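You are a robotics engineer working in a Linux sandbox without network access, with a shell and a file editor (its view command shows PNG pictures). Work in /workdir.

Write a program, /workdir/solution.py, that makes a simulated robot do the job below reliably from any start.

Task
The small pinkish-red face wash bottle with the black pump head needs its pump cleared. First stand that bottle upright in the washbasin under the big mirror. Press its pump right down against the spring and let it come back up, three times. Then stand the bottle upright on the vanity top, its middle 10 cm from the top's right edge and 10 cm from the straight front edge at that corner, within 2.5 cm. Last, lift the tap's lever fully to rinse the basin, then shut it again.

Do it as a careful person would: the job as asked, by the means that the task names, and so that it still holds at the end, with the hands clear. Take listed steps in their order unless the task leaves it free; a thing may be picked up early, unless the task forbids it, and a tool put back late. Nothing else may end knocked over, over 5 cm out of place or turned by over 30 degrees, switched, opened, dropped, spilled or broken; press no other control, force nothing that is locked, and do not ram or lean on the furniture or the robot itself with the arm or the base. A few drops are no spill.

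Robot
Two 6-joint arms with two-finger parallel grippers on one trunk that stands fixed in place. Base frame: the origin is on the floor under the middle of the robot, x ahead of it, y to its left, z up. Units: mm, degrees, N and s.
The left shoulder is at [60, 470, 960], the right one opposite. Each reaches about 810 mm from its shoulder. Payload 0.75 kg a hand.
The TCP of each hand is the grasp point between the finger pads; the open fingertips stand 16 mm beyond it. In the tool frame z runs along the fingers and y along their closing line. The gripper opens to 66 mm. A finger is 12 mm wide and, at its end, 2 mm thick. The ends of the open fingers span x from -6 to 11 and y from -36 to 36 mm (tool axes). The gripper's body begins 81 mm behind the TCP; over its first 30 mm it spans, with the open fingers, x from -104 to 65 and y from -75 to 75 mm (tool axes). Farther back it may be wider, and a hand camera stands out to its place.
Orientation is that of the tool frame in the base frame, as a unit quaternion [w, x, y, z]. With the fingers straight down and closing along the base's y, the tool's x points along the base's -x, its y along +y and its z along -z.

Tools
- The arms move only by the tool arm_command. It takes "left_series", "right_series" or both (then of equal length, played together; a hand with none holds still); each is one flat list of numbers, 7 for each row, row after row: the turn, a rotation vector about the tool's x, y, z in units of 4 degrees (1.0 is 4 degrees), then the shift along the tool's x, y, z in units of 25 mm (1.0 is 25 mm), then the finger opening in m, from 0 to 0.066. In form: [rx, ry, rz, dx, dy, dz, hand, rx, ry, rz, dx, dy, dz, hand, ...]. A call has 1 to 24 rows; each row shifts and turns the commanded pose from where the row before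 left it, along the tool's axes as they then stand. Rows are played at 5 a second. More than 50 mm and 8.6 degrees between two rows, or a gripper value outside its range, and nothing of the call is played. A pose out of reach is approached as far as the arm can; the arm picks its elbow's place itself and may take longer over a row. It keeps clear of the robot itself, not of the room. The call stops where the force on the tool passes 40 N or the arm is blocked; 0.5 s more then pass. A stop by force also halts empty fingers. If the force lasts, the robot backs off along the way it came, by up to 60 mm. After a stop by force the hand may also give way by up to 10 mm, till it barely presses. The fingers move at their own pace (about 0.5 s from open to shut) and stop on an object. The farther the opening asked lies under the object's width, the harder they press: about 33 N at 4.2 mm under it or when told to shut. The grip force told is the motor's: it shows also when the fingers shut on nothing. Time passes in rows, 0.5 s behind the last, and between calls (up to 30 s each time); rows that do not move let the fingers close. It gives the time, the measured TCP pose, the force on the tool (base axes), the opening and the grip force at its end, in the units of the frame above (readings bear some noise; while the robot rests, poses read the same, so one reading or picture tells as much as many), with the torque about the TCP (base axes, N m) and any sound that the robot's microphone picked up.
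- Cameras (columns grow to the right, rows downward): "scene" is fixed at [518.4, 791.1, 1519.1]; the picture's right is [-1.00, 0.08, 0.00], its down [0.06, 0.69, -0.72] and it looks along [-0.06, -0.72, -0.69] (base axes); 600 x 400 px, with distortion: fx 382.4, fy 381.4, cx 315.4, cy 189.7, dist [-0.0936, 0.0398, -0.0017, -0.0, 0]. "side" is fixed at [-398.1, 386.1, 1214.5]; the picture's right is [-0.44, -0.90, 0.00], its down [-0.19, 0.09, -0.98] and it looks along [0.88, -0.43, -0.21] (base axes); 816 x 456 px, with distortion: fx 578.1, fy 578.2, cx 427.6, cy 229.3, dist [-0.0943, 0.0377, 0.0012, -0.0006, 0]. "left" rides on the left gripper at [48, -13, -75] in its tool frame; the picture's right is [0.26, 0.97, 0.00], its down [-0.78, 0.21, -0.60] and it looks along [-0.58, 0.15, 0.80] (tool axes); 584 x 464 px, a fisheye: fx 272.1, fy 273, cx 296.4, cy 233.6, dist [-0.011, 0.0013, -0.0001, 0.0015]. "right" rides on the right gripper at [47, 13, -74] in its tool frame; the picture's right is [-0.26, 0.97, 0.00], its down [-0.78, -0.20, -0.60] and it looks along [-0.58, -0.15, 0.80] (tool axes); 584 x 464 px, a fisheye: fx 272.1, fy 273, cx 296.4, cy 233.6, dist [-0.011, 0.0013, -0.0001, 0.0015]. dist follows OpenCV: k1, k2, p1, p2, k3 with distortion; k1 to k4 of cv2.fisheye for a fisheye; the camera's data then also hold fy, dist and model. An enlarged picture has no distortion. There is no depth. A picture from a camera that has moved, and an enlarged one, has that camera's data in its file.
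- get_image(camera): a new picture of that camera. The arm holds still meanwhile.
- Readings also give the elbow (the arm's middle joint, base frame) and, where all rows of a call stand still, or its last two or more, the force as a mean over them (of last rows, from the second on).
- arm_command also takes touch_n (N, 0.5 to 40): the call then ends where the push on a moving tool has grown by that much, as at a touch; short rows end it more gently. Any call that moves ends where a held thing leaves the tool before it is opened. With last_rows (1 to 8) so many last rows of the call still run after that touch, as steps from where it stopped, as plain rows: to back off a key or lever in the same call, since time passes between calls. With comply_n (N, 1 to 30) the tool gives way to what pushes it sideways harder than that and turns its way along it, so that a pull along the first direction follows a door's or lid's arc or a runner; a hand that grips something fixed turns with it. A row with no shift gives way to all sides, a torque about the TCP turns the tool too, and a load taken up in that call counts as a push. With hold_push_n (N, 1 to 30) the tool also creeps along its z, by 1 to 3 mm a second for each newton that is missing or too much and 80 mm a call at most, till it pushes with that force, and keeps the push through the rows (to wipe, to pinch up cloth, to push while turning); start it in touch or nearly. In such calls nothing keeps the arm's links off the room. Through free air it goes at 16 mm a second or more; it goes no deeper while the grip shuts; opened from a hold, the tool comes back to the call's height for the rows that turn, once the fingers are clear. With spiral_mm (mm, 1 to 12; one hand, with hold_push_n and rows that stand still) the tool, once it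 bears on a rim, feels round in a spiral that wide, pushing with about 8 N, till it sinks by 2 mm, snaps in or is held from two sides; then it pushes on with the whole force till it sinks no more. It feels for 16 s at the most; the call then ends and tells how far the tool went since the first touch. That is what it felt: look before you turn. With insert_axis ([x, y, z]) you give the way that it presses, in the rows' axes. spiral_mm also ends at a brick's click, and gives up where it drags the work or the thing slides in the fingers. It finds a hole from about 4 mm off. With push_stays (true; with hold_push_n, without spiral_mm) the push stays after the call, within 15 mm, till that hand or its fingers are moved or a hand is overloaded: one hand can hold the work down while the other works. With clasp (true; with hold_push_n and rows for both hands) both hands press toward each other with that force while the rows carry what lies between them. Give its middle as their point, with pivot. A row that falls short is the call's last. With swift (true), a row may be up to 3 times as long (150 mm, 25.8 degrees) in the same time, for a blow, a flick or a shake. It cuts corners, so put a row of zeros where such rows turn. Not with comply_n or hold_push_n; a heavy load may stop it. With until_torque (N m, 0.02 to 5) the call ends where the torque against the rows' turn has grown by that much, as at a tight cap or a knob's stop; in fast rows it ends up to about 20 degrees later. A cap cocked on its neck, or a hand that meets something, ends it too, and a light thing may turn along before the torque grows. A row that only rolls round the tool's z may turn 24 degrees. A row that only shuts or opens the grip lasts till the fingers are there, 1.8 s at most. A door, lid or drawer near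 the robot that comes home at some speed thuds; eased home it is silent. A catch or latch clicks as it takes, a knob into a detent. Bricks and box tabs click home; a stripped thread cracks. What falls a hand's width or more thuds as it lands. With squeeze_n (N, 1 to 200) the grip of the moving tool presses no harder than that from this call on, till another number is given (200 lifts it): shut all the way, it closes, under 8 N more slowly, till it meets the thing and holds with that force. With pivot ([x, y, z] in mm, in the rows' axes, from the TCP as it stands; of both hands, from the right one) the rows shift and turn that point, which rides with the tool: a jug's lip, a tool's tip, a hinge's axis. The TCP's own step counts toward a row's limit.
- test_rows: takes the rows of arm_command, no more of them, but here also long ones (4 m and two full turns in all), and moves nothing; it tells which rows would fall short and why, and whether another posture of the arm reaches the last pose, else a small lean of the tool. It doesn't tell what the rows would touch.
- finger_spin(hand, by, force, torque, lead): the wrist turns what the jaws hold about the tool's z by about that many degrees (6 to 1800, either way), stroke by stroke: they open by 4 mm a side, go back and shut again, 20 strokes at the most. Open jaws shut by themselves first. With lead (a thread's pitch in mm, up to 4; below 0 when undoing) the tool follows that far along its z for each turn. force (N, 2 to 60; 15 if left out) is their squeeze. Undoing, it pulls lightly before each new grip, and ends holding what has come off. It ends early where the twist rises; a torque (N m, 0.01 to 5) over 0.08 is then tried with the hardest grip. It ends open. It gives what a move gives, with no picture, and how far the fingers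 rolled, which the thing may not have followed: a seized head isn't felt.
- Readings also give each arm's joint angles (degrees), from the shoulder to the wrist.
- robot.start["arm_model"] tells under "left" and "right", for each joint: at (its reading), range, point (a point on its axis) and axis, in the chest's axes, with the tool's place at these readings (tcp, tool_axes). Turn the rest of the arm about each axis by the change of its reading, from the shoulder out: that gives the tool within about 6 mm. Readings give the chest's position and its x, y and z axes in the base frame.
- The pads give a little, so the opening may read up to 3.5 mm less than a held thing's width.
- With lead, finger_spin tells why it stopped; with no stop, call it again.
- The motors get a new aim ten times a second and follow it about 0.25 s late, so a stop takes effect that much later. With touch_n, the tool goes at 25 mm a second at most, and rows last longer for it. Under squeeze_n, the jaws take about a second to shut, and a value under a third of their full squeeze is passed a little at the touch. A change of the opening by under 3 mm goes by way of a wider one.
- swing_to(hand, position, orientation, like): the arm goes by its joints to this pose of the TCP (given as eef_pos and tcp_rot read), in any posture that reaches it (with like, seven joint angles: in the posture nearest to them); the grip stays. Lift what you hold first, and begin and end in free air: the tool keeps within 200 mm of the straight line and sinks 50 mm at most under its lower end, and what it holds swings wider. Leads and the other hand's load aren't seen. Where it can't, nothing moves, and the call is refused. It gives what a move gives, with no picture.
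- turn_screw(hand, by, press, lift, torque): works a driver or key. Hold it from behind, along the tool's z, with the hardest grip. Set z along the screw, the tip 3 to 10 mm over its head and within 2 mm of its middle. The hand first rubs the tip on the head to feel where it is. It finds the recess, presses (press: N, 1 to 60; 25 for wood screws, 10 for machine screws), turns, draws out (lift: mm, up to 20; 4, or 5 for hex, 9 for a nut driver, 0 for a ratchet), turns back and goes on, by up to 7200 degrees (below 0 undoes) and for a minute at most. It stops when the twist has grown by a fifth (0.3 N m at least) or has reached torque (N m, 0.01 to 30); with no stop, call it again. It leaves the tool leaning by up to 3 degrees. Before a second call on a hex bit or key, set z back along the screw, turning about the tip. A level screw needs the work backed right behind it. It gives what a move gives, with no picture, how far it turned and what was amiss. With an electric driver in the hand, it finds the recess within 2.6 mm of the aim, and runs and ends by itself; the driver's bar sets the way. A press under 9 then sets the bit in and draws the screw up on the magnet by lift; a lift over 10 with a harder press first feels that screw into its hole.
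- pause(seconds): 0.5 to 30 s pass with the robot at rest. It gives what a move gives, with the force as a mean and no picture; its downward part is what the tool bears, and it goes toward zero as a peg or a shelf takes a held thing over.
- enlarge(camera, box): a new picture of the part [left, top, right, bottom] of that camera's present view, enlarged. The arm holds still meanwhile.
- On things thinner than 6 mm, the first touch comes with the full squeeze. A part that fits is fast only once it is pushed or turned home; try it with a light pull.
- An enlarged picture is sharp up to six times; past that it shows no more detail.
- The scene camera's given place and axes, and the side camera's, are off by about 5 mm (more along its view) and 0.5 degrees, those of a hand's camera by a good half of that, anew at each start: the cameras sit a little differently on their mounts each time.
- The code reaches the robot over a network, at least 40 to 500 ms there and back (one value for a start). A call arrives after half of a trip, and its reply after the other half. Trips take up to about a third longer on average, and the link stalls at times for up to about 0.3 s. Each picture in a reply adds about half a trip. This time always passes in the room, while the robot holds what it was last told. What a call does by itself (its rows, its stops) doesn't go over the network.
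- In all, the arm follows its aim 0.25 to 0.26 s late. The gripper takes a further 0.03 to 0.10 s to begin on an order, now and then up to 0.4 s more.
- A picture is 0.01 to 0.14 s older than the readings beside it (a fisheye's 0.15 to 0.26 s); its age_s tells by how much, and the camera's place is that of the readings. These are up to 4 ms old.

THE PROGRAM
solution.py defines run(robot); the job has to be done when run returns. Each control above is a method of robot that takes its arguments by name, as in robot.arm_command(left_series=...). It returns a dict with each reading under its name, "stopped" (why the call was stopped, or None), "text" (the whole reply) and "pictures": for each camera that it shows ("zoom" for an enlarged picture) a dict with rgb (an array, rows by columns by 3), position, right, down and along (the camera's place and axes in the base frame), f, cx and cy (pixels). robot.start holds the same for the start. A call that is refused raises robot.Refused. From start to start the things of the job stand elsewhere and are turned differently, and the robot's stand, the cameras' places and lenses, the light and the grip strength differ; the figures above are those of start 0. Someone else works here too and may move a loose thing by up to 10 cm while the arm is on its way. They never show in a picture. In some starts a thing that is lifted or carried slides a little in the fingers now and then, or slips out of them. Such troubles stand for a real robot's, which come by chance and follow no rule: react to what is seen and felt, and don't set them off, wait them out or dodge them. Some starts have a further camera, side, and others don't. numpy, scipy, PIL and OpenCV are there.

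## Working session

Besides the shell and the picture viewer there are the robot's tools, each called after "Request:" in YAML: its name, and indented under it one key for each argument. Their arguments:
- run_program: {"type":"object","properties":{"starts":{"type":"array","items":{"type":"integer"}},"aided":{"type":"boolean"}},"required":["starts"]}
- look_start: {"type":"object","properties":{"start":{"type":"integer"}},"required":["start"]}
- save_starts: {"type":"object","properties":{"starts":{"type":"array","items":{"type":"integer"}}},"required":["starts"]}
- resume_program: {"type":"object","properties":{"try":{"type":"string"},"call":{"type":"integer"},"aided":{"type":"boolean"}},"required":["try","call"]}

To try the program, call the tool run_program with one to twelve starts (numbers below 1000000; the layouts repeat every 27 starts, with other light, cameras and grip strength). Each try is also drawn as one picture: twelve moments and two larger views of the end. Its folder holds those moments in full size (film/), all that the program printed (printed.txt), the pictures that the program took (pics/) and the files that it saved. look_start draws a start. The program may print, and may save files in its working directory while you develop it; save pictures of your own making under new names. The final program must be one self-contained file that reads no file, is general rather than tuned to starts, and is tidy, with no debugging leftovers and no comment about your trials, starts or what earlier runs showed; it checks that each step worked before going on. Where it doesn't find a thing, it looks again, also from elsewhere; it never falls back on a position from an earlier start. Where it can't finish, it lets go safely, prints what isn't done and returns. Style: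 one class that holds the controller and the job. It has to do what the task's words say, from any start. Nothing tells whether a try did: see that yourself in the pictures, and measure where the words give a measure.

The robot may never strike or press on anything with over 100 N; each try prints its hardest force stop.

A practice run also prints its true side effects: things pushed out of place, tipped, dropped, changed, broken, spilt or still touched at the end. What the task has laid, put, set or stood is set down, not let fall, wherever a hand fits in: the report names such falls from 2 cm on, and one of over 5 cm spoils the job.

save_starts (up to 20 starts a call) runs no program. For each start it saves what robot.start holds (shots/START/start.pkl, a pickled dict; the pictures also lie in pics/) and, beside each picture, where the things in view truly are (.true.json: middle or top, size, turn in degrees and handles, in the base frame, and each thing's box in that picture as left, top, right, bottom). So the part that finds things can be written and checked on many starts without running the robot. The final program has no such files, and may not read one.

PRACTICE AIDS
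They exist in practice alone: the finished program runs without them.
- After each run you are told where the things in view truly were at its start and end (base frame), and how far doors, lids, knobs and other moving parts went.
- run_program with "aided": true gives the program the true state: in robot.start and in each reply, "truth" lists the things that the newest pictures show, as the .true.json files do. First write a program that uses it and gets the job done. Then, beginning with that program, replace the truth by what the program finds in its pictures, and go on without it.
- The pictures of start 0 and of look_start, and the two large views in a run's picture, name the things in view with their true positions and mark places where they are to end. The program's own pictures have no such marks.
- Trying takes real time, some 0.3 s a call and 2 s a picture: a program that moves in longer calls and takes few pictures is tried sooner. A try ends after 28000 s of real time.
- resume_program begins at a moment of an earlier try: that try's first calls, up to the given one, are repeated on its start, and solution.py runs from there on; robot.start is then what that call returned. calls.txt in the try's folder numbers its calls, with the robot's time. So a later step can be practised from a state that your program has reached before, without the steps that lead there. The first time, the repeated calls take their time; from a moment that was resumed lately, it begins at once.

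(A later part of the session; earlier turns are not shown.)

```bash
cd /workdir && wc -l job.py && cat job.py
```

```text
800 job.py
"""Clear the pump of the face wash bottle in the washbasin, put the bottle away, rinse the basin.

Units are mm, degrees and N, in the base frame. The left arm does the job with its hand camera.
"""
import itertools

import cv2
import numpy as np
from scipy import ndimage
from scipy.optimize import least_squares
from scipy.sparse import coo_matrix
from scipy.sparse.csgraph import connected_components
from scipy.spatial.transform import Rotation

UP = np.array([0.0, 0.0, 1.0])

# Arm
JOINTS = [0, 1, 3, 4, 5, 6]                  # the readings that belong to real joints
OPEN = 66.0
TIP = np.array([3.0, 0.0, 16.0])             # middle of the shut fingertips, tool frame
HAND = 200.0                                 # wrist to TCP
EASY_REACH, REACH = 570.0, 592.0             # shoulder to wrist
OFFSET_SPREAD = [1.0, 1.5, 1.5, 3.0, 3.0, 4.0] + [0.3] * 3 + [3.0] * 3   # joints, camera turn, camera shift
FIRST_LAG = [[-0.15, -1.6, -0.6, -0.3, -0.3, -0.3], [0.15, 0.5, 0.2, 0.3, 0.3, 0.3]]

# Bottle: rows of height, radius and slope of its outline
BODY = np.array([[h, 24.8, 0] for h in range(8, 92, 7)] + [[99, 23.6, -0.25], [106, 21.2, -0.45], [113, 17.5, -0.65]])
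BLACK = np.array([[124, 13.3, 0], [128, 13.3, 0], [132, 13.3, 0], [145, 3.8, 0], [150, 3.8, 0], [160, 12, 0], [163, 12, 0]])
RADIUS, COLLAR, HEIGHT, STROKE = 25.0, 121.0, 168.0, 13.0
GRASP_HEIGHT, GRASP_SHORT, GRASP_PITCH = 70.0, 3.0, 30.0   # TCP over the foot and short of the axis
LIFT = 70.0                                  # over the top: clears the basin's rim

DRAIN_RADIUS = 28.0
LEVER_SLOPE, LEVER_HALF, LEVER_SWING = 12.3, 11.5, 28.0
LEVER_FROM_DRAIN, PIVOT_FROM_TIP, HOLD_FROM_TIP = np.array([[64, 3, 241], [104, 0, -41], [16, 0, -6.0]])
LEVER_VIEWS = [((-80, -98, 87), 20, 65), ((-30, 0, 67), 0, 70), ((-40, 72, 57), -30, 55)]

# Views from high above the furniture: position, azimuth, pitch, roll
SURVEY = [((370, 300, 1120), -10, 85, 0), ((440, 400, 1070), -30, 65, 0), ((490, 330, 1070), 5, 50, 0),
          ((480, 230, 1080), 10, 70, 20), ((400, 260, 1210), -35, 70, -15), ((470, 200, 1070), -55, 55, 0),
          ((450, 70, 1080), -65, 55, 0), ((430, 80, 1080), -30, 55, -20), ((330, 90, 1110), -45, 70, 20),
          ((330, 160, 1030), -25, 55, 0), ((340, 240, 1030), -55, 60, 0), ((420, 140, 1080), -45, 65, 0)]
SEARCH = [11, 6, 8, 3, 1, 0]                 # those that show the top and the basin


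def unit(v):
    return v / np.maximum(np.linalg.norm(v, axis=-1, keepdims=True), 1e-9)


def turn(degrees):
    """Rotation matrix of a rotation vector."""
    return Rotation.from_rotvec(degrees, degrees=True).as_matrix()


def turn_of(matrix):
    """Rotation vector of a rotation matrix."""
    return Rotation.from_matrix(matrix).as_rotvec(degrees=True)


def heading(azimuth):
    a = np.radians(azimuth)
    return np.stack([np.cos(a), np.sin(a), np.zeros_like(a)], -1)


def azimuth_of(v):
    return np.degrees(np.arctan2(v[1], v[0]))


def angle_between(a, b):
    return np.degrees(np.arccos(np.clip(unit(a) @ unit(b), -1, 1)))


def facing(azimuth, pitch, roll=0.0):
    """Tool axes with the fingers toward azimuth, pitch below the level, the camera underneath."""
    return turn([0, 0, azimuth]) @ turn([0, 90 + pitch, 0]) @ turn([0, 0, roll])


class PumpClearer:
    def __init__(self, robot):
        self.robot = robot
        self.hand = "left"
        self.model = robot.start["arm_model"][self.hand]
        self.chest = np.array(robot.start["chest position"])
        self.shoulder = self.chest + self.model["point"][1]
        self.offsets = np.zeros(12)
        self.lag = np.array(FIRST_LAG)
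        self.opening = OPEN
        self.clear = None
        self.random = np.random.default_rng(0)
        self.read(robot.start)
        self.aim = self.kinematics(self.joints)[:2]
        self.lead = np.zeros(6)
        self.drain = self.corner = self.yaw = None
        self.foot, self.axis = None, UP
        self.held = None

    # ------------------------------------------------------------------ arm model

    def kinematics(self, joints):
        """TCP position, tool axes and Jacobian (per degree) at these joint angles."""
        rotation, shift, axes, points = np.eye(3), self.chest, [], []
        for angle, i in zip(joints, JOINTS):
            axis, point = unit(np.array(self.model["axis"][i])), np.array(self.model["point"][i])
            axes.append(rotation @ axis)
            points.append(rotation @ point + shift)
            step = turn(axis * (angle - self.model["at"][i]))
            shift, rotation = shift + rotation @ (point - step @ point), rotation @ step
        position = rotation @ self.model["tcp"] + shift
        jacobian = np.vstack([np.radians(np.cross(axes, position - points)).T, np.transpose(axes)])
        return position, turn(turn_of(rotation @ np.transpose(self.model["tool_axes"]))), jacobian

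    def solve(self, position, axes, seed, damping=1e-3):
        """Joint angles near seed for a pose, and the miss that is left."""
        joints, weight = np.array(seed, float), np.array([1, 1, 1, 3, 3, 3.0])
        for _ in range(40):
            at, turned, jacobian = self.kinematics(joints)
            miss = np.r_[position - at, turn_of(axes @ turned.T)] * weight
            if np.abs(miss).max() < 0.02:
                break
            jacobian = jacobian * weight[:, None]
            step = np.linalg.solve(jacobian.T @ jacobian + damping * np.eye(6), jacobian.T @ miss)
            joints += step / max(1.0, np.abs(step).max() / 15)
        return joints, np.linalg.norm(miss)

    def read(self, reply):
        """Take in the readings of a reply; the pose reading is finer than the joint readings."""
        joints = np.array(reply[self.hand + "_joint angles"])[JOINTS]
        w, x, y, z = reply[self.hand + "_tcp_rot"]
        at, turned, jacobian = self.kinematics(joints)
        miss = np.r_[reply[self.hand + "_eef_pos"] - at, turn_of(Rotation.from_quat([x, y, z, w]).as_matrix() @ turned.T)]
        self.joints = joints + np.linalg.solve(jacobian.T @ jacobian + 0.3 * np.eye(6), jacobian.T @ miss)
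        self.force = np.array(reply.get(self.hand + "_mean force") or reply[self.hand + "_force"])
        self.gap = reply[self.hand + "_finger_gap"]
        self.stopped = reply["stopped"]

    def pose(self):
        """True TCP position and tool axes."""
        return self.kinematics(self.joints + self.offsets[:6])[:2]

    # ------------------------------------------------------------------ motion

    def play(self, poses, still=1, **options):
        """Command these poses, in the frame of the readings. False if the arm was stopped."""
        rows = []
        for position, axes in poses:
            shift, spin = position - self.aim[0], turn_of(self.aim[1].T @ axes)
            count = int(max(np.linalg.norm(shift) / 45, np.linalg.norm(spin) / 8)) + 1
            for k in range(count):
                now = self.aim[1] @ turn(spin * k / count)
                rows.append([*spin / count / 4, *now.T @ shift / count / 25, self.opening / 1000])
            self.aim = position, axes
        rows += [[0.0] * 6 + [self.opening / 1000]] * still
        for first in range(0, len(rows), 24):
            series = [float(v) for row in rows[first:first + 24] for v in row]
            self.read(self.robot.arm_command(**{self.hand + "_series": series}, **options))
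            if self.stopped:
                self.aim, self.lead = self.kinematics(self.joints)[:2], np.zeros(6)
                return False
        return True

    def line(self, position, axes, step, joints=None):
        """Joint readings along the straight way to a true pose; None if out of reach."""
        joints = (self.joints if joints is None else joints) + self.offsets[:6]
        at, turned, _ = self.kinematics(joints)
        spin = turn_of(turned.T @ axes)
        count = int(max(np.linalg.norm(position - at) / step, np.linalg.norm(spin) / 6)) + 1
        way = []
        for part in np.arange(1, count + 1) / count:
            joints, miss = self.solve(at + (position - at) * part, turned @ turn(spin * part), joints)
            if miss > 0.5:
                return None
            way.append(joints - self.offsets[:6])
        return way

    def move(self, position, axes=None, step=30.0, within=None, still=1, touching=False):
        """Go straight to a true pose, each joint led by the lag that its friction has shown."""
        position = np.asarray(position, float)
        axes = self.pose()[1] if axes is None else axes
        for attempt in range(6):
            way = self.line(position, axes, step)
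            if way is None:
                raise RuntimeError("a place is out of the arm's reach")
            poses, last, before = [], self.joints, self.joints
            for joints in way:
                travel = joints - last
                moving = np.abs(travel) > 0.05
                self.lead = np.where(moving, self.lag[(travel > 0).astype(int), range(6)], self.lead)
                last = np.where(moving, joints, last)
                poses.append(self.kinematics(joints + self.lead)[:2])
            if not self.play(poses, still):
                if touching or attempt > 1 or self.held and not self.holding():
                    return False
                continue
            if touching:
                break
            lag = way[-1] + self.lead - self.joints
            for j in np.flatnonzero(np.abs(travel) > 0.05):
                self.lag[int(travel[j] > 0), j] = np.clip(lag[j], FIRST_LAG[0][j] - 1.5, FIRST_LAG[1][j] + 1.0)
            self.lead = lag
            if within is None or np.linalg.norm(self.pose()[0] - position) <= within:
                break
        return True

    def feel(self, way, plausible, slack, steer=0.0):
        """Follow close-set positions till the hand gets no farther. True if that is at a plausible place."""
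        axes, reached, trim, stops = self.pose()[1], [], np.zeros(3), 0
        for i, target in enumerate(way[1:]):
            along = unit(target - way[i])
            forced = not self.move(target + trim, axes, step=60, touching=True)
            reached.append(self.pose()[0])
            behind = target - reached[-1]
            trim += steer * (behind - along * (behind @ along))
            stuck = i >= 3 and (reached[-1] - reached[-4]) @ along < 0.2 * np.linalg.norm(target - way[i - 2])
            stops += forced
            self.note("feel", behind, reached[-1], self.force, self.gap, self.stopped)
            if (forced or stuck) and plausible(reached[-1]) or stops > 2 or behind @ along > slack:
                return plausible(reached[-1])
        return False

    def ease(self):
        """Take the push off whatever the hand touches."""
        self.lead = np.zeros(6)
        self.play([self.kinematics(self.joints)[:2]])

    def grip(self, opening, **options):
        self.opening = opening
        return self.play([], still=3, **options)

    # ------------------------------------------------------------------ hand camera

    def look(self):
        """A picture of the hand camera, with the joint readings and the camera's place on the tool."""
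        view = dict(self.robot.get_image(camera=self.hand)["pictures"][self.hand])
        at, turned, _ = self.kinematics(self.joints)
        axes = turn(turn_of(np.column_stack([view["right"], view["down"], view["along"]])))
        view.update(joints=self.joints, mount=(turned.T @ (view["position"] - at), turned.T @ axes))
        view["eye"], view["axes"] = self.camera(view, self.offsets)
        red, green, blue = np.moveaxis(cv2.GaussianBlur(view["rgb"].astype(np.float32), (0, 0), 0.7), 2, 0)
        view["grey"] = (red + green + blue) / 3
        view["red"] = np.clip((red - green - 0.6 * np.abs(green - blue)) / (red + green + 30), 0, 0.22) / 0.22
        return view

    def camera(self, view, offsets):
        """Where the camera truly stood, given the errors of the joint readings and of its mount."""
        at, turned, _ = self.kinematics(view["joints"] + offsets[:6])
        return at + turned @ (view["mount"][0] + offsets[9:]), turned @ view["mount"][1] @ turn(offsets[6:9])

    @staticmethod
    def lens(view, angle):
        """Distance from the picture's middle, in focal lengths, of a ray at this angle."""
        k, square = view["dist"], angle * angle
        return angle * (1 + square * (k[0] + square * (k[1] + square * (k[2] + square * k[3]))))

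    def rays(self, view, pixels):
        flat = (pixels - [view["cx"], view["cy"]]) / [view["f"], view["fy"]]
        angle = radius = np.linalg.norm(flat, axis=1, keepdims=True)
        for _ in range(6):
            angle = angle + radius - self.lens(view, angle)
        return np.hstack([unit(flat) * np.sin(angle), np.cos(angle)])

    def pixels(self, view, points):
        x, y, z = np.moveaxis(((points - view["eye"]) @ view["axes"]).astype(np.float32), -1, 0)
        side = np.hypot(x, y) + 1e-6
        scale = self.lens(view, np.arctan2(side, z)) / side
        return view["cx"] + view["f"] * scale * x, view["cy"] + view["fy"] * scale * y

    def matches(self, views):
        """Features of all views (their view, their ray) and the pairs of them that look alike."""
        sift = cv2.SIFT_create(900, contrastThreshold=0.012, enable_precise_upscale=True)
        mask = cv2.erode(self.clear.astype(np.uint8), np.ones((9, 9)))
        owner, rays, looks = [], [], []
        for i, view in enumerate(views):
            points, look = sift.detectAndCompute(cv2.cvtColor(view["rgb"], cv2.COLOR_RGB2GRAY), mask)
            if points:
                owner += [i] * len(points)
                rays.append(self.rays(view, np.array([p.pt for p in points])))
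                looks.append(np.sqrt(look / look.sum(1, keepdims=True)))
        owner, looks, pairs = np.array(owner), np.vstack(looks), []
        for first, second in itertools.combinations(np.unique(owner), 2):
            a, b = np.flatnonzero(owner == first), np.flatnonzero(owner == second)
            distance = 1 - looks[a] @ looks[b].T
            best, next_best = np.partition(distance, 1, axis=1)[:, :2].T
            mate = distance.argmin(1)
            good = (distance.argmin(0)[mate] == np.arange(len(a))) & (best < 0.6 * next_best)
            pairs.append(np.column_stack([a[good], b[mate[good]]]))
        return owner, np.vstack(rays), np.vstack(pairs).T

    def calibrate(self, views):
        """Find the errors of the joint readings and the camera mount that make all views agree."""
        owner, rays, (a, b) = self.matches(views)
        focal = views[0]["f"]

        def sights(offsets):
            eyes, axes = map(np.array, zip(*(self.camera(view, offsets) for view in views)))
            return eyes[owner], np.einsum("nij,nj->ni", axes[owner], rays)

        def pair_misses(offsets):
            eye, ray = sights(offsets)
            base = unit(eye[b] - eye[a])
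            first, second = np.cross(base, ray[a]), np.cross(base, ray[b])
< truncated lines 303-496 >
...           return self.seen_mean(np.hstack([self.sample(v, "red", points[:, None] + ball) for v in views]), 6)

        ranges = [np.arange(-60, 340, 10.0) + self.corner[0], np.arange(self.corner[1], self.drain[1] + 300, 10.0),
                  np.arange(self.drain[2] + 20, self.corner[2] + 70, 10.0)]
        axes = np.array([UP] + [heading(azimuth) * np.cos(rise) + UP * np.sin(rise)
                                for azimuth in np.arange(0, 360, 12.0) for rise in np.radians([-15, 0, 15, 35, 60])])
        axes, heights = np.repeat(axes, 7, 0), np.tile(np.arange(20, 90, 10.0), len(axes))[:, None]
        fits = []
        for middle in self.peaks(redness, ranges, 5):
            best = np.argmax(sum(self.bottle_match(v, middle - axes * heights, axes, 8.0) for v in views))
            fits.append(self.fit_bottle(views, middle - axes[best] * heights[best], axes[best], (7, 7, 7, 6, 6)))
        return max(fits, key=lambda fit: fit[2])

    def find_held(self, view):
        """The bottle between the fingers, however it has slid along them or swung about their closing line."""
        at, axes = self.pose()

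        def poses(guesses):
            height, depth, swing = guesses.T[..., None]
            swing = np.radians(swing)
            axis = -np.cos(swing) * axes[:, 0] - np.sin(swing) * axes[:, 2]
            return at - axis * height + np.cross(axes[:, 1], axis) * depth, axis

        ranges = [np.arange(45, 125, 4.0), np.arange(-28, 29, 4.0), np.arange(-30, 100, 4.0)]
        guesses = self.peaks(lambda g: self.bottle_match(view, *poses(g), 4.0), ranges, 2, 14.0)
        return max((self.fit_bottle([view], foot, axis, (3, 3, 3, 4, 4)) for foot, axis in zip(*poses(np.array(guesses)))),
                   key=lambda fit: fit[2])

    def find_lever(self, views, guess, yaw, span):
        """The tip of the shut lever: its top is a dull strip between bright bevels, its front face is dark."""
        frame = turn([0, 0, yaw]) @ turn([0, LEVER_SLOPE, 0])
        back, left, _ = frame.T
        strip, face = back * np.arange(2, 36, 4.0)[:, None], np.array([[0, y, -3] for y in range(-8, 9, 2)]) @ frame.T

        def match(tips, margin):
            tips, values = tips[:, None], []
            for view in views:
                beyond = unit(np.cross(left, view["eye"] - tips - face)) * -(2.5 + margin)
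                values.append(self.brighter(view, tips + face + beyond, tips + face, 0.3))
                values += [self.brighter(view, tips + strip + side * (LEVER_HALF + margin),
                                         tips + strip + side * (LEVER_HALF - margin), 0.25) for side in (left, -left)]
            return self.seen_mean(np.hstack(values), 6)

        tips = self.peaks(lambda t: match(t, 2.0), [np.arange(-span, span, 2.5) + g for g in guess], 3, 8.0)
        return max((self.climb(lambda t: match(t, 1.2), tip, [1, 1, 1], 5) for tip in tips), key=lambda fit: fit[1])

    # ------------------------------------------------------------------ the bottle

    def note(self, *things):
        print(*[np.round(t, 2) if isinstance(t, (float, np.floating)) else t for t in things])

    def stance(self, foot):
        """The pose for a side grasp of a bottle standing there: the wrist bent and within reach."""
        radial = azimuth_of(foot - self.shoulder)
        choices = [(azimuth, GRASP_PITCH, EASY_REACH) for azimuth in np.linspace(min(radial - 20, -60), radial, 6)]
        for azimuth, pitch, reach in choices + [(radial, pitch, REACH) for pitch in (GRASP_PITCH, 24, 18, 12)]:
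            point, axes = foot + UP * GRASP_HEIGHT - heading(azimuth) * GRASP_SHORT, facing(azimuth, pitch)
            if np.linalg.norm(point - HAND * axes[:, 2] - self.shoulder) < reach:
                return point, axes
        raise RuntimeError("the bottle is out of the arm's reach")

    def drawn_in(self, position, axes):
        """The position, or the nearest on its level that is within easy reach."""
        wrist = position - HAND * axes[:, 2] - self.shoulder
        excess = np.hypot(*wrist[:2]) - np.sqrt(EASY_REACH ** 2 - wrist[2] ** 2)
        return position - heading(azimuth_of(wrist)) * max(excess, 0.0)

    @staticmethod
    def backed_off(point, axes, distance):
        return point + (UP - heading(azimuth_of(axes[:, 2]))) * distance

    def holding(self):
        return 20 < self.gap < 2 * RADIUS + 4

    def rise(self):
        """Take the empty hand up clear of everything, from wherever it is."""
        at, axes = self.pose()
        if at[2] < self.corner[2] + 190:
            self.move(self.drawn_in(np.r_[at[:2], self.corner[2] + 200], axes))

    def search(self):
        """Look over the basin and the top from high up for the bottle."""
        views = []
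        self.rise()
        for i in SEARCH:
            self.move(SURVEY[i][0], facing(*SURVEY[i][1:]), step=40, still=2)
            views.append(self.look())
        self.foot, self.axis, value = self.find_anyhow(views)
        self.note("search", self.foot, self.axis, value)
        if value < 0.3:
            raise RuntimeError("the bottle is not to be seen")

    def sight(self, distance):
        """Look at the standing bottle from so far off its grasp. How far it is from where it was; None if unseen."""
        point, axes = self.stance(self.foot)
        position = self.backed_off(point, axes, distance)
        if np.linalg.norm((position - self.pose()[0])[:2]) > 110:
            self.rise()
            self.move(np.r_[position[:2], max(position[2], self.corner[2] + 200)], axes)
        self.move(position, axes, step=20, within=4, still=2)
        view = self.look()
        for span in (22, 130):
            foot, _, value = self.find_standing([view], self.foot, span)
            self.note("sight", distance, foot, value)
            if value > 0.42:
                moved, self.foot, self.axis = np.linalg.norm(foot - self.foot), foot, UP
                return moved
        return None

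    def locate(self):
        """Bring the open hand before the standing bottle, following it if it has moved or fallen."""
        for _ in range(6):
            if self.foot is None:
                self.search()
            if angle_between(self.axis, UP) > 20:
                raise RuntimeError("the bottle lies")
            near = np.linalg.norm(self.pose()[0] - self.foot - UP * GRASP_HEIGHT) < 120
            for distance in (60,) if near else (130, 60):
                moved = self.sight(distance)
                if moved is None:
                    self.foot = None
                    break
            else:
                if moved < 15:
                    return
        raise RuntimeError("the bottle is not to be seen")

    def pick(self):
        """Grasp the standing bottle from the side. False if it isn't there to be grasped."""
        point, axes = self.stance(self.foot)
        self.move(self.backed_off(point, axes, 45), axes, step=15, within=3)
        arrived = self.move(point, axes, step=10, within=3, still=2)
        foot, axis, value = self.fit_bottle([self.look()], self.foot)
        self.note("at bottle", arrived, self.pose()[0] - point, foot - self.foot, value)
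        if arrived and value > 0.3 and np.linalg.norm(foot - self.foot) < 12:
            self.grip(0.0)
            self.note("gripped", self.gap)
            if self.holding():
                at, axes = self.pose()
                self.held = axes.T @ (self.foot - at), axes.T @ UP
                return True
        self.let_go()
        return False

    def let_go(self):
        self.held = None
        self.ease()
        self.grip(OPEN)
        at, axes = self.pose()
        self.move(self.backed_off(at, axes, 60), axes, step=12, still=2)

    def check_hold(self):
        """Measure how the bottle sits in the fingers. False if it has left them."""
        at, axes = self.pose()
        self.foot, self.axis = at + axes @ self.held[0], axes @ self.held[1]
        if not self.holding():
            return False
        foot, axis, value = self.find_held(self.look())
        self.note("hold", axes.T @ (foot - at), angle_between(axis, self.axis), angle_between(axis, UP), value, self.gap)
        if value > 0.3:
            self.foot, self.axis = foot, axis
            self.held = axes.T @ (foot - at), axes.T @ axis
        return True

    def pose_for(self, foot, azimuth):
        """The pose in which the held bottle is upright with its foot there."""
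        axes = facing(azimuth, GRASP_PITCH)
        axis = axes @ self.held[1]
        axes = turn(unit(np.cross(axis, UP)) * angle_between(axis, UP)) @ axes
        return foot - axes @ self.held[0], axes

    def carry(self, place):
        """Carry the held bottle low over the furniture to just above place. False if it slips out."""
        azimuth = azimuth_of(self.stance(place)[1][:, 2])
        height, start = self.corner[2] + LIFT, azimuth_of(self.pose()[1][:, 2])
        stages = [(np.r_[self.foot[:2], height], start), (np.r_[place[:2], height], azimuth), (place + UP * 25, azimuth)]
        for foot, toward in stages:
            position, axes = self.pose_for(foot, toward)
            position = self.drawn_in(position, axes)
            self.move(position, axes, step=20, within=6, still=2)
            self.note("carry", self.pose()[0] - position, self.force, self.stopped)
            if not self.check_hold():
                return False
        return True

    def set_down(self, place):
        """Lower the bottle till it stands, and let go."""
        position, axes = self.pose_for(place, azimuth_of(self.pose()[1][:, 2]))
        self.move(position + UP * 14, axes, step=8)
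        way = position + np.arange(14, -45, -2.5)[:, None] * UP
        stands = self.feel(way, lambda at: abs(at[2] - position[2]) < 20, slack=25, steer=0.5)
        at, axes = self.pose()
        self.foot = at + axes @ self.held[0]
        self.note("set down", stands, self.foot - place)
        self.let_go()

    def stand_at(self, place, tolerance):
        """Stand the bottle upright at place and see that it stands there."""
        for _ in range(6):
            self.locate()
            if np.linalg.norm((self.foot - place)[:2]) < tolerance:
                return
            if self.pick():
                if self.carry(place):
                    self.set_down(place)
                else:
                    self.note("SLIPPED", self.foot, self.stopped)
                    self.let_go()
                    self.foot = None
        raise RuntimeError("the bottle would not stand at its place")

    # ------------------------------------------------------------------ the job

    def survey(self):
        """Look over the furniture, calibrate on the views and find the basin, the corner and the bottle."""
        views = []
        for position, *angles in SURVEY:
            self.move(position, facing(*angles), step=40, still=2)
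            views.append(self.look())
        self.learn_camera(views)
        self.calibrate(views)
        self.drain, value = self.find_drain(views)
        self.note("drain", self.drain, value)
        self.corner, self.yaw, value = self.find_corner(views, self.drain)
        self.note("corner", self.corner, self.yaw, value)
        self.foot, _, value = self.find_standing(views[5:], self.corner + [170, 190, 0], 170)
        self.note("bottle", self.foot, value)

    def into_basin(self):
        self.stand_at(self.drain - heading(self.yaw) * (DRAIN_RADIUS + RADIUS), 20)

    def pump(self):
        """Press the pump right down with the shut fingertips and let it come back, three times."""
        side_view = self.look()
        axes = facing(-60, 90)
        self.rise()
        self.move(self.foot + UP * (HEIGHT + 60), axes, still=2)
        self.foot, self.axis, value = self.fit_bottle([side_view, self.look()], self.foot, spread=(3, 3, 2, 1, 1))
        self.note("pump", self.foot, angle_between(self.axis, UP), value)
        touch = self.foot + self.axis * HEIGHT - axes @ TIP
        self.grip(0.0)
        for _ in range(3):
            self.move(touch + UP * 20, axes, step=15, within=2)
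            self.move(touch + UP * 8, axes, step=8, within=1.5)
            way = touch + np.arange(8, -STROKE - 45, -3.5)[:, None] * UP
            down = self.feel(way, lambda at: STROKE - 4 < touch[2] - at[2] < STROKE + 7, slack=36, steer=0.7)
            self.note("pressed", down, self.pose()[0] - touch)
            self.move(touch + UP * 30, axes, step=8, within=8)
        self.move(touch + UP * 60, axes)
        self.grip(OPEN)
        point, axes = self.stance(self.foot)
        self.move(self.backed_off(point, axes, 130) + UP * 50, axes)

    def onto_top(self):
        self.stand_at(self.corner + heading(self.yaw) * 100 + heading(self.yaw + 90) * 100, 10)

    def rinse(self):
        """Lift the tap's lever to its stop, let the water run and push the lever home."""
        room = turn([0, 0, self.yaw])
        guess, views = self.drain + room @ LEVER_FROM_DRAIN, []
        self.rise()
        for shift, azimuth, pitch in LEVER_VIEWS:
            self.move(guess + room @ shift, facing(azimuth + self.yaw, pitch), still=2)
            views.append(self.look())
        tip, value = self.find_lever(views, guess, self.yaw, 25)
        self.note("lever", tip, tip - guess, value)
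        pivot, hold, axes = tip + room @ PIVOT_FROM_TIP, tip + room @ HOLD_FROM_TIP, facing(self.yaw, 40)
        self.move(hold - axes[:, 2] * 50, axes, within=3)
        self.move(hold, axes, step=10, within=2.5)
        self.grip(0.0)
        self.note("lever held", self.gap, self.pose()[0] - hold)
        arm = self.pose()[0] - pivot

        def lifted(at):
            return np.degrees(np.arctan2(np.cross(arm, at - pivot) @ room[:, 1], arm @ (at - pivot)))

        def arc(angles):
            return np.array([pivot + turn(room[:, 1] * angle) @ arm for angle in angles])

        up = self.feel(arc(np.r_[0:20:4, 20:48:1.5]), lambda at: lifted(at) > LEVER_SWING - 6, slack=22)
        top = lifted(self.pose()[0])
        self.note("lever up", up, top)
        self.ease()
        self.robot.pause(seconds=4)
        down = self.feel(arc(top - np.r_[0:20:4, 20:48:1.5]), lambda at: lifted(at) < 4, slack=22)
        self.note("lever down", down, lifted(self.pose()[0]))
        self.ease()
        self.grip(OPEN)
        self.move(hold - axes[:, 2] * 60, axes, step=12)
        views = []
        for shift, azimuth, pitch in LEVER_VIEWS:
            self.move(guess + room @ shift, facing(azimuth + self.yaw, pitch), still=2)
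            views.append(self.look())
        now, value = self.find_lever(views, guess, self.yaw, 25)
        self.note("lever after", now - tip, value)

    def work(self):
        self.survey()
        self.into_basin()
        self.pump()
        self.onto_top()
        self.rinse()
        self.move(SURVEY[0][0], facing(*SURVEY[0][1:]))


def run(robot):
    PumpClearer(robot).work()
```

```bash
cd /workdir && cat brief.py mk.sh exp/wrap.py && ls && python3 brief.py 009
```

```text
"""one compact block per run"""
import sys,glob,re,pickle,numpy as np
for run in sorted(glob.glob(f'runs/{sys.argv[1]}_*'),key=lambda r:int(r.split('start')[1])):
    out=[]
    for l in open(run+'/notes.txt'):
        a,_,t=l.partition('|'); w=a.replace('[',' ').replace(']',' ').split()
        tilt=re.search(r'\],(\d+)',t); tilt=tilt and tilt.group(1)
        if len(w)<2: continue
        if w[0]=='!!': out.append('STOP%s:%s'%(w[1],'force' if 'force on' in l else 'left' if 'left the tool' in l else l[20:90]))
        elif w[1]=='hold': out.append('h%.0f/%s/%s'%(np.linalg.norm([float(x) for x in w[2:5]]),w[-1],w[-3][:3]))
        elif w[1]=='gripped': out.append('G'+w[2])
        elif w[1]=='sight': out.append('s%s'%w[-1][1:] if float(w[-1])>0.42 else 'S?%s'%w[-1])
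        elif w[1]=='at': out.append('a%s'%w[-1][1:])
        elif w[1]=='set': out.append('set%s(%s,t%s)'%(w[3][0],w[6],tilt))
        elif w[1]=='pressed': out.append('P%s%s'%(w[2][0],w[5]))
        elif w[1]=='lever' and w[2] in('up','down'): out.append(w[2]+w[3][0]+w[4])
        elif w[1]=='lever' and w[2]=='after': out.append('after'+w[5])
        elif w[1] in('SLIPPED','search') or w[1].isupper(): out.append(re.sub(r'\s+',' ',a)[:70]+re.sub(r'\s+',' ',t)[:36])
        elif 'Error' in w[0]: out.append(l.strip())
    print(run[5:],' '.join(out))
cat job.py $1 exp/wrap.py > solution.py


import pickle as _pk, traceback as _tb
class _Log:
    def __init__(s,r): s.r=r; s.start=r.start; s.Refused=r.Refused; s.log=[('start',{},dict(r.start))]
    def __getattr__(s,n):
        def f(**k):
            d=getattr(s.r,n)(**k); s.log.append((n,k,dict(d)))
            if d.get('stopped'): print('   !!',len(s.log)-1,d['stopped'][:150],file=_out)
            return d
        return f
_run=run
def run(robot):
    global _out
    np.set_printoptions(precision=1,suppress=True,linewidth=200)
    r=_Log(robot); _out=open('notes.txt','w')
    def note(self,*t):
        T=[d['truth'] for n,k,d in r.log[-1:] if d.get('truth')]
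        x=''
        if T: x=' | '+' '.join(f"{q['name'][-6:]}:{q.get('now',q.get('centre'))},{q.get('tilt','')}" for q in T[0] if q['name'].startswith(('face wash','washbasin tap l')))
        print(len(r.log)-1,*[np.round(v,2) if isinstance(v,(float,np.floating)) else v for v in t],x,file=_out)
    PumpClearer.note=note
    try: _run(r)
    except Exception: _tb.print_exc(file=_out); print('EXC',_tb.format_exc()[-300:])
    finally: _pk.dump(r.log,open('log.pkl','wb')); _out.close()
an1.py
an2.py
ba.py
ba_feat.pkl
ba_feat.py
ba_out.pkl
brief.py
dev.py
exp
fit1.py
fric.py
geo.py
job.py
mk.sh
mont.py
pics
runs
shots
show.py
solution.py
start0
summ.py
sumup.py
t1.py
t10.py
t11.py
t12.py
t2.py
t3.py
t4.py
t5.py
t6.py
t7.py
t8.py
t9.py
v
009_start3 s.66 s.7 a.54 G48.6 h133/22.5/3.8 h134/22.7/7.1 h135/22.7/1.7 setT(-2.4,t0) s.6 s.66 PT-11.4 PT-11.7 PT-11.5 s.61 s.66 a.43 G48.6 h70/48.6/2.7 h69/48.6/2.7 h69/48.6/0.5 setT(12.3,t0) s.66 STOP157:force upT24.85 downT-1.06 after-0.
009_start7 s.65 s.68 a.51 G48.6 h74/48.6/1.6 h77/48.6/0.5 h77/48.6/0.9 setT(-0.6,t0) s.68 PT-12.5 PT-12.8 PT-12.6 s.68 s.66 a.48 G48.6 h74/48.6/1.5 h78/48.6/0.5 h78/48.6/0.6 setT(2.,t1) s.71 STOP163:force upT24.18 downT-1.18 after-0.4
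009_start8 s.59 s.62 a.47 G48.3 h70/48.3/1.2 h73/48.1/5.0 h74/48.1/4.7 setT(-0.9,t7) s.61 PT-11.7 PT-11.5 PT-11.8 s.59 s.59 a.33 G47.3 h70/47.5/3.6 h68/47.3/5.0 h68/47.3/1.1 setT(5.3,t2) s.62 STOP161:force upT24.64 downT-0.39 after-0.1
009_start9 s.67 s.7 a.56 G48.4 h112/44.9/3.1 h112/44.9/1.2 h115/42.7/1.6 setT(-1.1,t1) s.7 s.69 PT-12.8 PT-12.5 PT-12.3 s.69 s.68 a.52 G48.0 h67/48.0/3.9 h68/48.0/0.5 h68/48.0/0.9 setT(7.4,t2) s.7 STOP160:force upT23.94 downT-1.4 after-0.2
009_start10 s.69 s.7 a.52 G48.3 h67/48.3/1.7 h67/48.3/0.1 h68/48.3/3.3 setT(0.2,t0) s.7 PT-12.2 PT-12.2 PT-11.9 s.68 s.69 a.48 G48.3 h70/48.3/2.6 h71/48.3/0.3 h71/48.3/0.6 setT(4.,t2) s.72 STOP167:force upT24.45 downT-0.78 after0.9
009_start11 s.7 s.71 a.54 G48.6 h70/48.6/0.9 h69/48.6/1.9 h70/48.6/5.1 setT(-0.5,t4) s.7 PT-12.5 PT-12.1 PT-12.2 s.71 s.7 a.4 G48.4 h69/48.4/1.7 h69/48.4/0.8 h69/48.4/0.3 setT(3.1,t1) s.72 STOP167:force upT23.97 downT-1.67 after-0.1
009_start12 s.6 s.63 a.43 G48.6 h69/48.6/0.8 h71/48.6/2.8 h77/48.6/9.3 setT(-5.6,t13) s.66 PT-12.3 PT-12.2 PT-12.2 s.65 s.64 a.43 G48.6 h70/48.6/1.1 h70/48.6/0.5 h70/48.6/0.7 setT(4.6,t0) s.66 STOP168:force upT24.22 downT-1.28 after0.2
009_start13 s.59 s.61 a.42 G48.6 h67/48.6/3.4 h68/48.6/1.3 h69/48.6/2.5 setT(-1.6,t0) s.57 PT-12.5 PT-12.8 PT-12.7 s.56 s.52 a.33 G48.6 h68/48.6/0.8 h69/48.6/2.4 h68/48.6/1.4 setT(4.7,t3) s.63 STOP155:force upT24.98 downT-0.64 after-0.4
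```

```bash
cd /workdir && sed -n 300,500p job.py
```

```text
            first, second = np.cross(base, ray[a]), np.cross(base, ray[b])
            return focal * (first * ray[b]).sum(1) / np.sqrt((first ** 2 + second ** 2).sum(1) + 1e-4)

        def track_misses(offsets):
            eye, ray = (part[used] for part in sights(offsets))
            across = np.eye(3) - ray[:, :, None] * ray[:, None]
            left, right = np.tile(np.eye(3) * 1e-7, (track.max() + 1, 1, 1)), np.zeros((track.max() + 1, 3, 1))
            np.add.at(left, track, across)
            np.add.at(right, track, across @ eye[..., None])
            return focal * (unit(np.linalg.solve(left, right)[track, :, 0] - eye) - ray)

        def fit(misses, offsets, scale):
            def residuals(x):
                miss = misses(x).ravel() / scale
                return np.r_[np.sign(miss) * np.sqrt(np.log1p(miss ** 2)), x / OFFSET_SPREAD]
            return least_squares(residuals, offsets, max_nfev=15).x

        offsets = self.offsets
        for scale in (10, 3, 1):
            offsets = fit(pair_misses, offsets, scale)
        good = np.abs(pair_misses(offsets)) < 1.5
        links = coo_matrix((np.ones(good.sum()), (a[good], b[good])), (len(owner),) * 2)
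        tracks = connected_components(links, directed=False)[1]
        used = np.bincount(tracks)[tracks] >= 3
        if used.sum() < 150:
            return False
        for limit in (6, 3):
            track = np.unique(tracks[used], return_inverse=True)[1]
            worst = ndimage.maximum(np.linalg.norm(track_misses(offsets), axis=1), track, np.arange(track.max() + 1))
            used[used] = worst[track] < limit
            track = np.unique(tracks[used], return_inverse=True)[1]
            offsets = fit(track_misses, offsets, 1.0)
        self.offsets = offsets
        for view in views:
            view["eye"], view["axes"] = self.camera(view, offsets)
        self.note('calibrated', offsets, len(a), good.sum(), used.sum(), np.median(np.linalg.norm(track_misses(offsets), axis=1)).round(2))
        return used.sum() >= 100

    def learn_camera(self, views):
        """The camera's white, and the part of its picture that the open fingers leave clear."""
        stack = np.array([cv2.blur(view["rgb"], (3, 3)) for view in views], np.float32)
        brightest = stack.mean(3).max(0)
        clear = ndimage.binary_opening(brightest > 0.55 * np.percentile(brightest, 80), iterations=3)
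        self.clear = ndimage.binary_erosion(clear, iterations=3)

    # ------------------------------------------------------------------ fitting shapes to pictures

    def sample(self, view, kind, points):
        """The picture's value at these points; NaN where the camera can't see them."""
        column, row = self.pixels(view, points)
        return ndimage.map_coordinates(np.where(self.clear, view[kind], np.nan), [row, column], order=1, cval=np.nan)

    def brighter(self, view, light, dark, full):
        """How much brighter the first points are than the second, from -1 to 1."""
        light, dark = self.sample(view, "grey", light), self.sample(view, "grey", dark)
        return np.clip((light - dark) / (np.maximum(light, dark) + 10) / full, -1, 1)

    @staticmethod
    def seen_mean(values, doubt):
        """Mean of what was seen, drawn toward zero when that is little."""
        return np.nansum(values, -1) / (np.isfinite(values).sum(-1) + doubt)

    @staticmethod
    def peaks(score, ranges, count=1, apart=40.0):
        """The best separate points of a grid."""
        grid = np.stack(np.meshgrid(*ranges, indexing="ij"), -1).reshape(-1, len(ranges))
        values = np.concatenate([score(grid[i:i + 4000]) for i in range(0, len(grid), 4000)])
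        found = []
        for _ in range(count):
            found.append(grid[values.argmax()])
            values[np.linalg.norm(grid - found[-1], axis=1) < apart] = -np.inf
        return found

    def climb(self, score, start, spread, rounds=8):
        """The best point near start and its score, by a cloud of guesses that narrows on it."""
        best, cover = np.asarray(start, float), np.diag(np.square(spread))
        for _ in range(rounds):
            cloud = np.vstack([best, self.random.multivariate_normal(best, cover, 60 * len(best))])
            values = score(cloud)
            elite = cloud[np.argsort(-values)[:len(cloud) // 7]]
            best, cover = elite[0], 0.25 * cover + 0.75 * np.cov(elite.T)
        return best, values.max()

    def find_drain(self, views):
        """The middle of the drain: a dark disc in the white bowl."""
        ring = heading(np.arange(0, 360, 30.0))

        def blob(places):
            values = []
            for view in views:
                inner = self.sample(view, "grey", places[:, None] + ring * 15).mean(1)
                outer = np.sort(self.sample(view, "grey", places[:, None] + ring * 42), 1)
                values.append(np.clip((outer[:, 1] - inner) / (outer[:, -1] + 10) / 0.2, -1, 1))
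            return self.seen_mean(np.transpose(values), 2)

        def rim(places, margin):
            return self.seen_mean(np.hstack([
                self.brighter(view, places[:, None] + ring * (DRAIN_RADIUS + margin),
                              places[:, None] + ring * (DRAIN_RADIUS - margin), 0.25) for view in views]), 12)

        place = self.peaks(blob, [np.arange(350, 700, 10.0), np.arange(50, 600, 10.0), np.arange(650, 800, 15.0)])[0]
        place, _ = self.climb(lambda p: rim(p, 6), place, [5, 5, 8])
        place, value = self.climb(lambda p: rim(p, 2.5), place, [2, 2, 3])
        return place, value

    def find_corner(self, views, drain):
        """The top's front right corner and the azimuth of its right edge, which runs to the wall."""
        along_right, along_front = np.arange(12, 200, 17.0)[:, None], np.arange(12, 125, 10.0)[:, None]

        def edges(guesses, margin):
            corner, back, left = guesses[:, None, :3], heading(guesses[:, 3:]), heading(guesses[:, 3:] + 90)
            right, front = [], []
            for view in views:
                for values, line, inward in ((right, corner + back * along_right, left),
                                             (front, corner + left * along_front, back)):
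                    step = self.brighter(view, line + inward * margin, line - inward * margin, 0.3)
                    values.append(np.where(((view["eye"] - corner) * inward).sum(-1) > -50, step, np.nan))
            return np.minimum(self.seen_mean(np.hstack(right), 6), self.seen_mean(np.hstack(front), 6)), \
                self.seen_mean(np.hstack(right + front), 6)

        ranges = [np.arange(-280, 0, 12.0) + drain[0], np.arange(-700, -300, 12.0) + drain[1],
                  np.arange(60, 170, 15.0) + drain[2], [0.0]]
        guess = self.peaks(lambda g: sum(edges(g, 12)), ranges)[0]
        guess, _ = self.climb(lambda g: sum(edges(g, 6)), guess, [6, 6, 8, 2])
        guess, _ = self.climb(lambda g: sum(edges(g, 2.5)), guess, [3, 3, 4, 1])
        return guess[:3], guess[3], edges(guess[None], 4)[0][0]

    def bottle_match(self, view, feet, axes, margin):
        """How well bottles with these feet and axes fit the picture, from -1 to 1."""
        feet, axes = feet[:, None], axes[:, None]
        to_eye = view["eye"] - feet
        level = (to_eye * axes).sum(-1, keepdims=True)
        away = np.linalg.norm(to_eye - level * axes, axis=-1, keepdims=True) + 1e-6
        near = unit(to_eye - level * axes)
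        aside = np.cross(axes, near)
        margin = np.maximum(margin, 2 * np.linalg.norm(to_eye - axes * HEIGHT / 2, axis=-1, keepdims=True) / view["f"])

        def flanks(profile):
            height, radius, slope = np.tile(profile, (2, 1)).T[..., None]
            cosine = np.clip((radius + slope * (level - height)) / away, -1, 1)
            out = near * cosine + aside * np.sqrt(1 - cosine ** 2) * np.repeat([1, -1], len(profile))[:, None]
            return feet + axes * height + out * radius, unit(out - slope * axes) * (cosine < 1)

        def rim(height, radius, end):
            angle = np.radians([-60, -35, -12, 12, 35, 60])[:, None]
            side = np.where((level - height) * end < 0, 1, -1)
            out = side * near * np.cos(angle) + aside * np.sin(angle)
            points = feet + axes * height + out * radius
            normal = unit(np.cross(np.cross(axes, out), view["eye"] - points))
            return points, normal * np.sign((normal * (out + end * axes)).sum(-1, keepdims=True))

        def redder(points, normal):
            inner, outer = (self.sample(view, "red", points + normal * d) for d in (-margin, margin))
            return np.clip((inner - outer) / 0.6, -1, 1)

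        def darker(points, normal):
            return self.brighter(view, points + normal * margin, points - normal * margin, 0.35)

        core = feet + axes * BODY[::2, :1]
        neck = feet + axes * COLLAR + 13.3 * unit(near + aside * np.linspace(-1, 1, 5)[:, None])
        black = self.sample(view, "grey", feet + axes * [[126], [130], [160], [163]])
        parts = [(0.30, redder(*flanks(BODY))), (0.08, redder(*rim(1.0, 23.5, -1))), (0.10, redder(neck, axes)),
                 (0.20, darker(*flanks(BLACK))), (0.10, darker(*rim(HEIGHT - 1.5, 11.0, 1))),
                 (0.12, 2 * self.sample(view, "red", core) - 1), (0.10, np.clip((130 - black) / 40, -1, 1))]
        return sum(weight * self.seen_mean(values, 0.15 * values.shape[1]) for weight, values in parts)

    def fit_bottle(self, views, foot, axis=UP, spread=(4, 4, 3, 0.01, 0.01)):
        """The bottle's foot and axis near a guess, and how well they match."""
        across = np.linalg.svd(axis[None])[2][1:]

        def poses(guesses):
            axes = unit(axis + np.radians(guesses[:, 3:]) @ across)
            return guesses[:, :3] - axes * HEIGHT / 2, axes

        guess = np.r_[foot + axis * HEIGHT / 2, 0, 0]
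        for margin, part in ((3.5, 1.0), (1.5, 0.7), (0.7, 0.4)):
            guess, value = self.climb(lambda g: np.mean([self.bottle_match(v, *poses(g), margin) for v in views], 0),
                                      guess, np.multiply(spread, part))
        feet, axes = poses(guess[None])
        return feet[0], axes[0], value

    def find_standing(self, views, middle, span):
        """The bottle standing on the level of middle, within span of it."""
        def match(feet):
            return np.mean([self.bottle_match(v, feet, np.tile(UP, (len(feet), 1)), 6.0) for v in views], 0)

        ranges = [middle[0] + np.arange(-span, span, 7.0), middle[1] + np.arange(-span, span, 7.0), middle[2:]]
        return max((self.fit_bottle(views, foot) for foot in self.peaks(match, ranges, 3)), key=lambda fit: fit[2])

    def find_anyhow(self, views):
        """The bottle anywhere on the top or in the basin, standing or not."""
        ball = np.vstack([np.eye(3), -np.eye(3)]) * 13

        def redness(points):
            return self.seen_mean(np.hstack([self.sample(v, "red", points[:, None] + ball) for v in views]), 6)

        ranges = [np.arange(-60, 340, 10.0) + self.corner[0], np.arange(self.corner[1], self.drain[1] + 300, 10.0),
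                  np.arange(self.drain[2] + 20, self.corner[2] + 70, 10.0)]
        axes = np.array([UP] + [heading(azimuth) * np.cos(rise) + UP * np.sin(rise)
                                for azimuth in np.arange(0, 360, 12.0) for rise in np.radians([-15, 0, 15, 35, 60])])
        axes, heights = np.repeat(axes, 7, 0), np.tile(np.arange(20, 90, 10.0), len(axes))[:, None]
```

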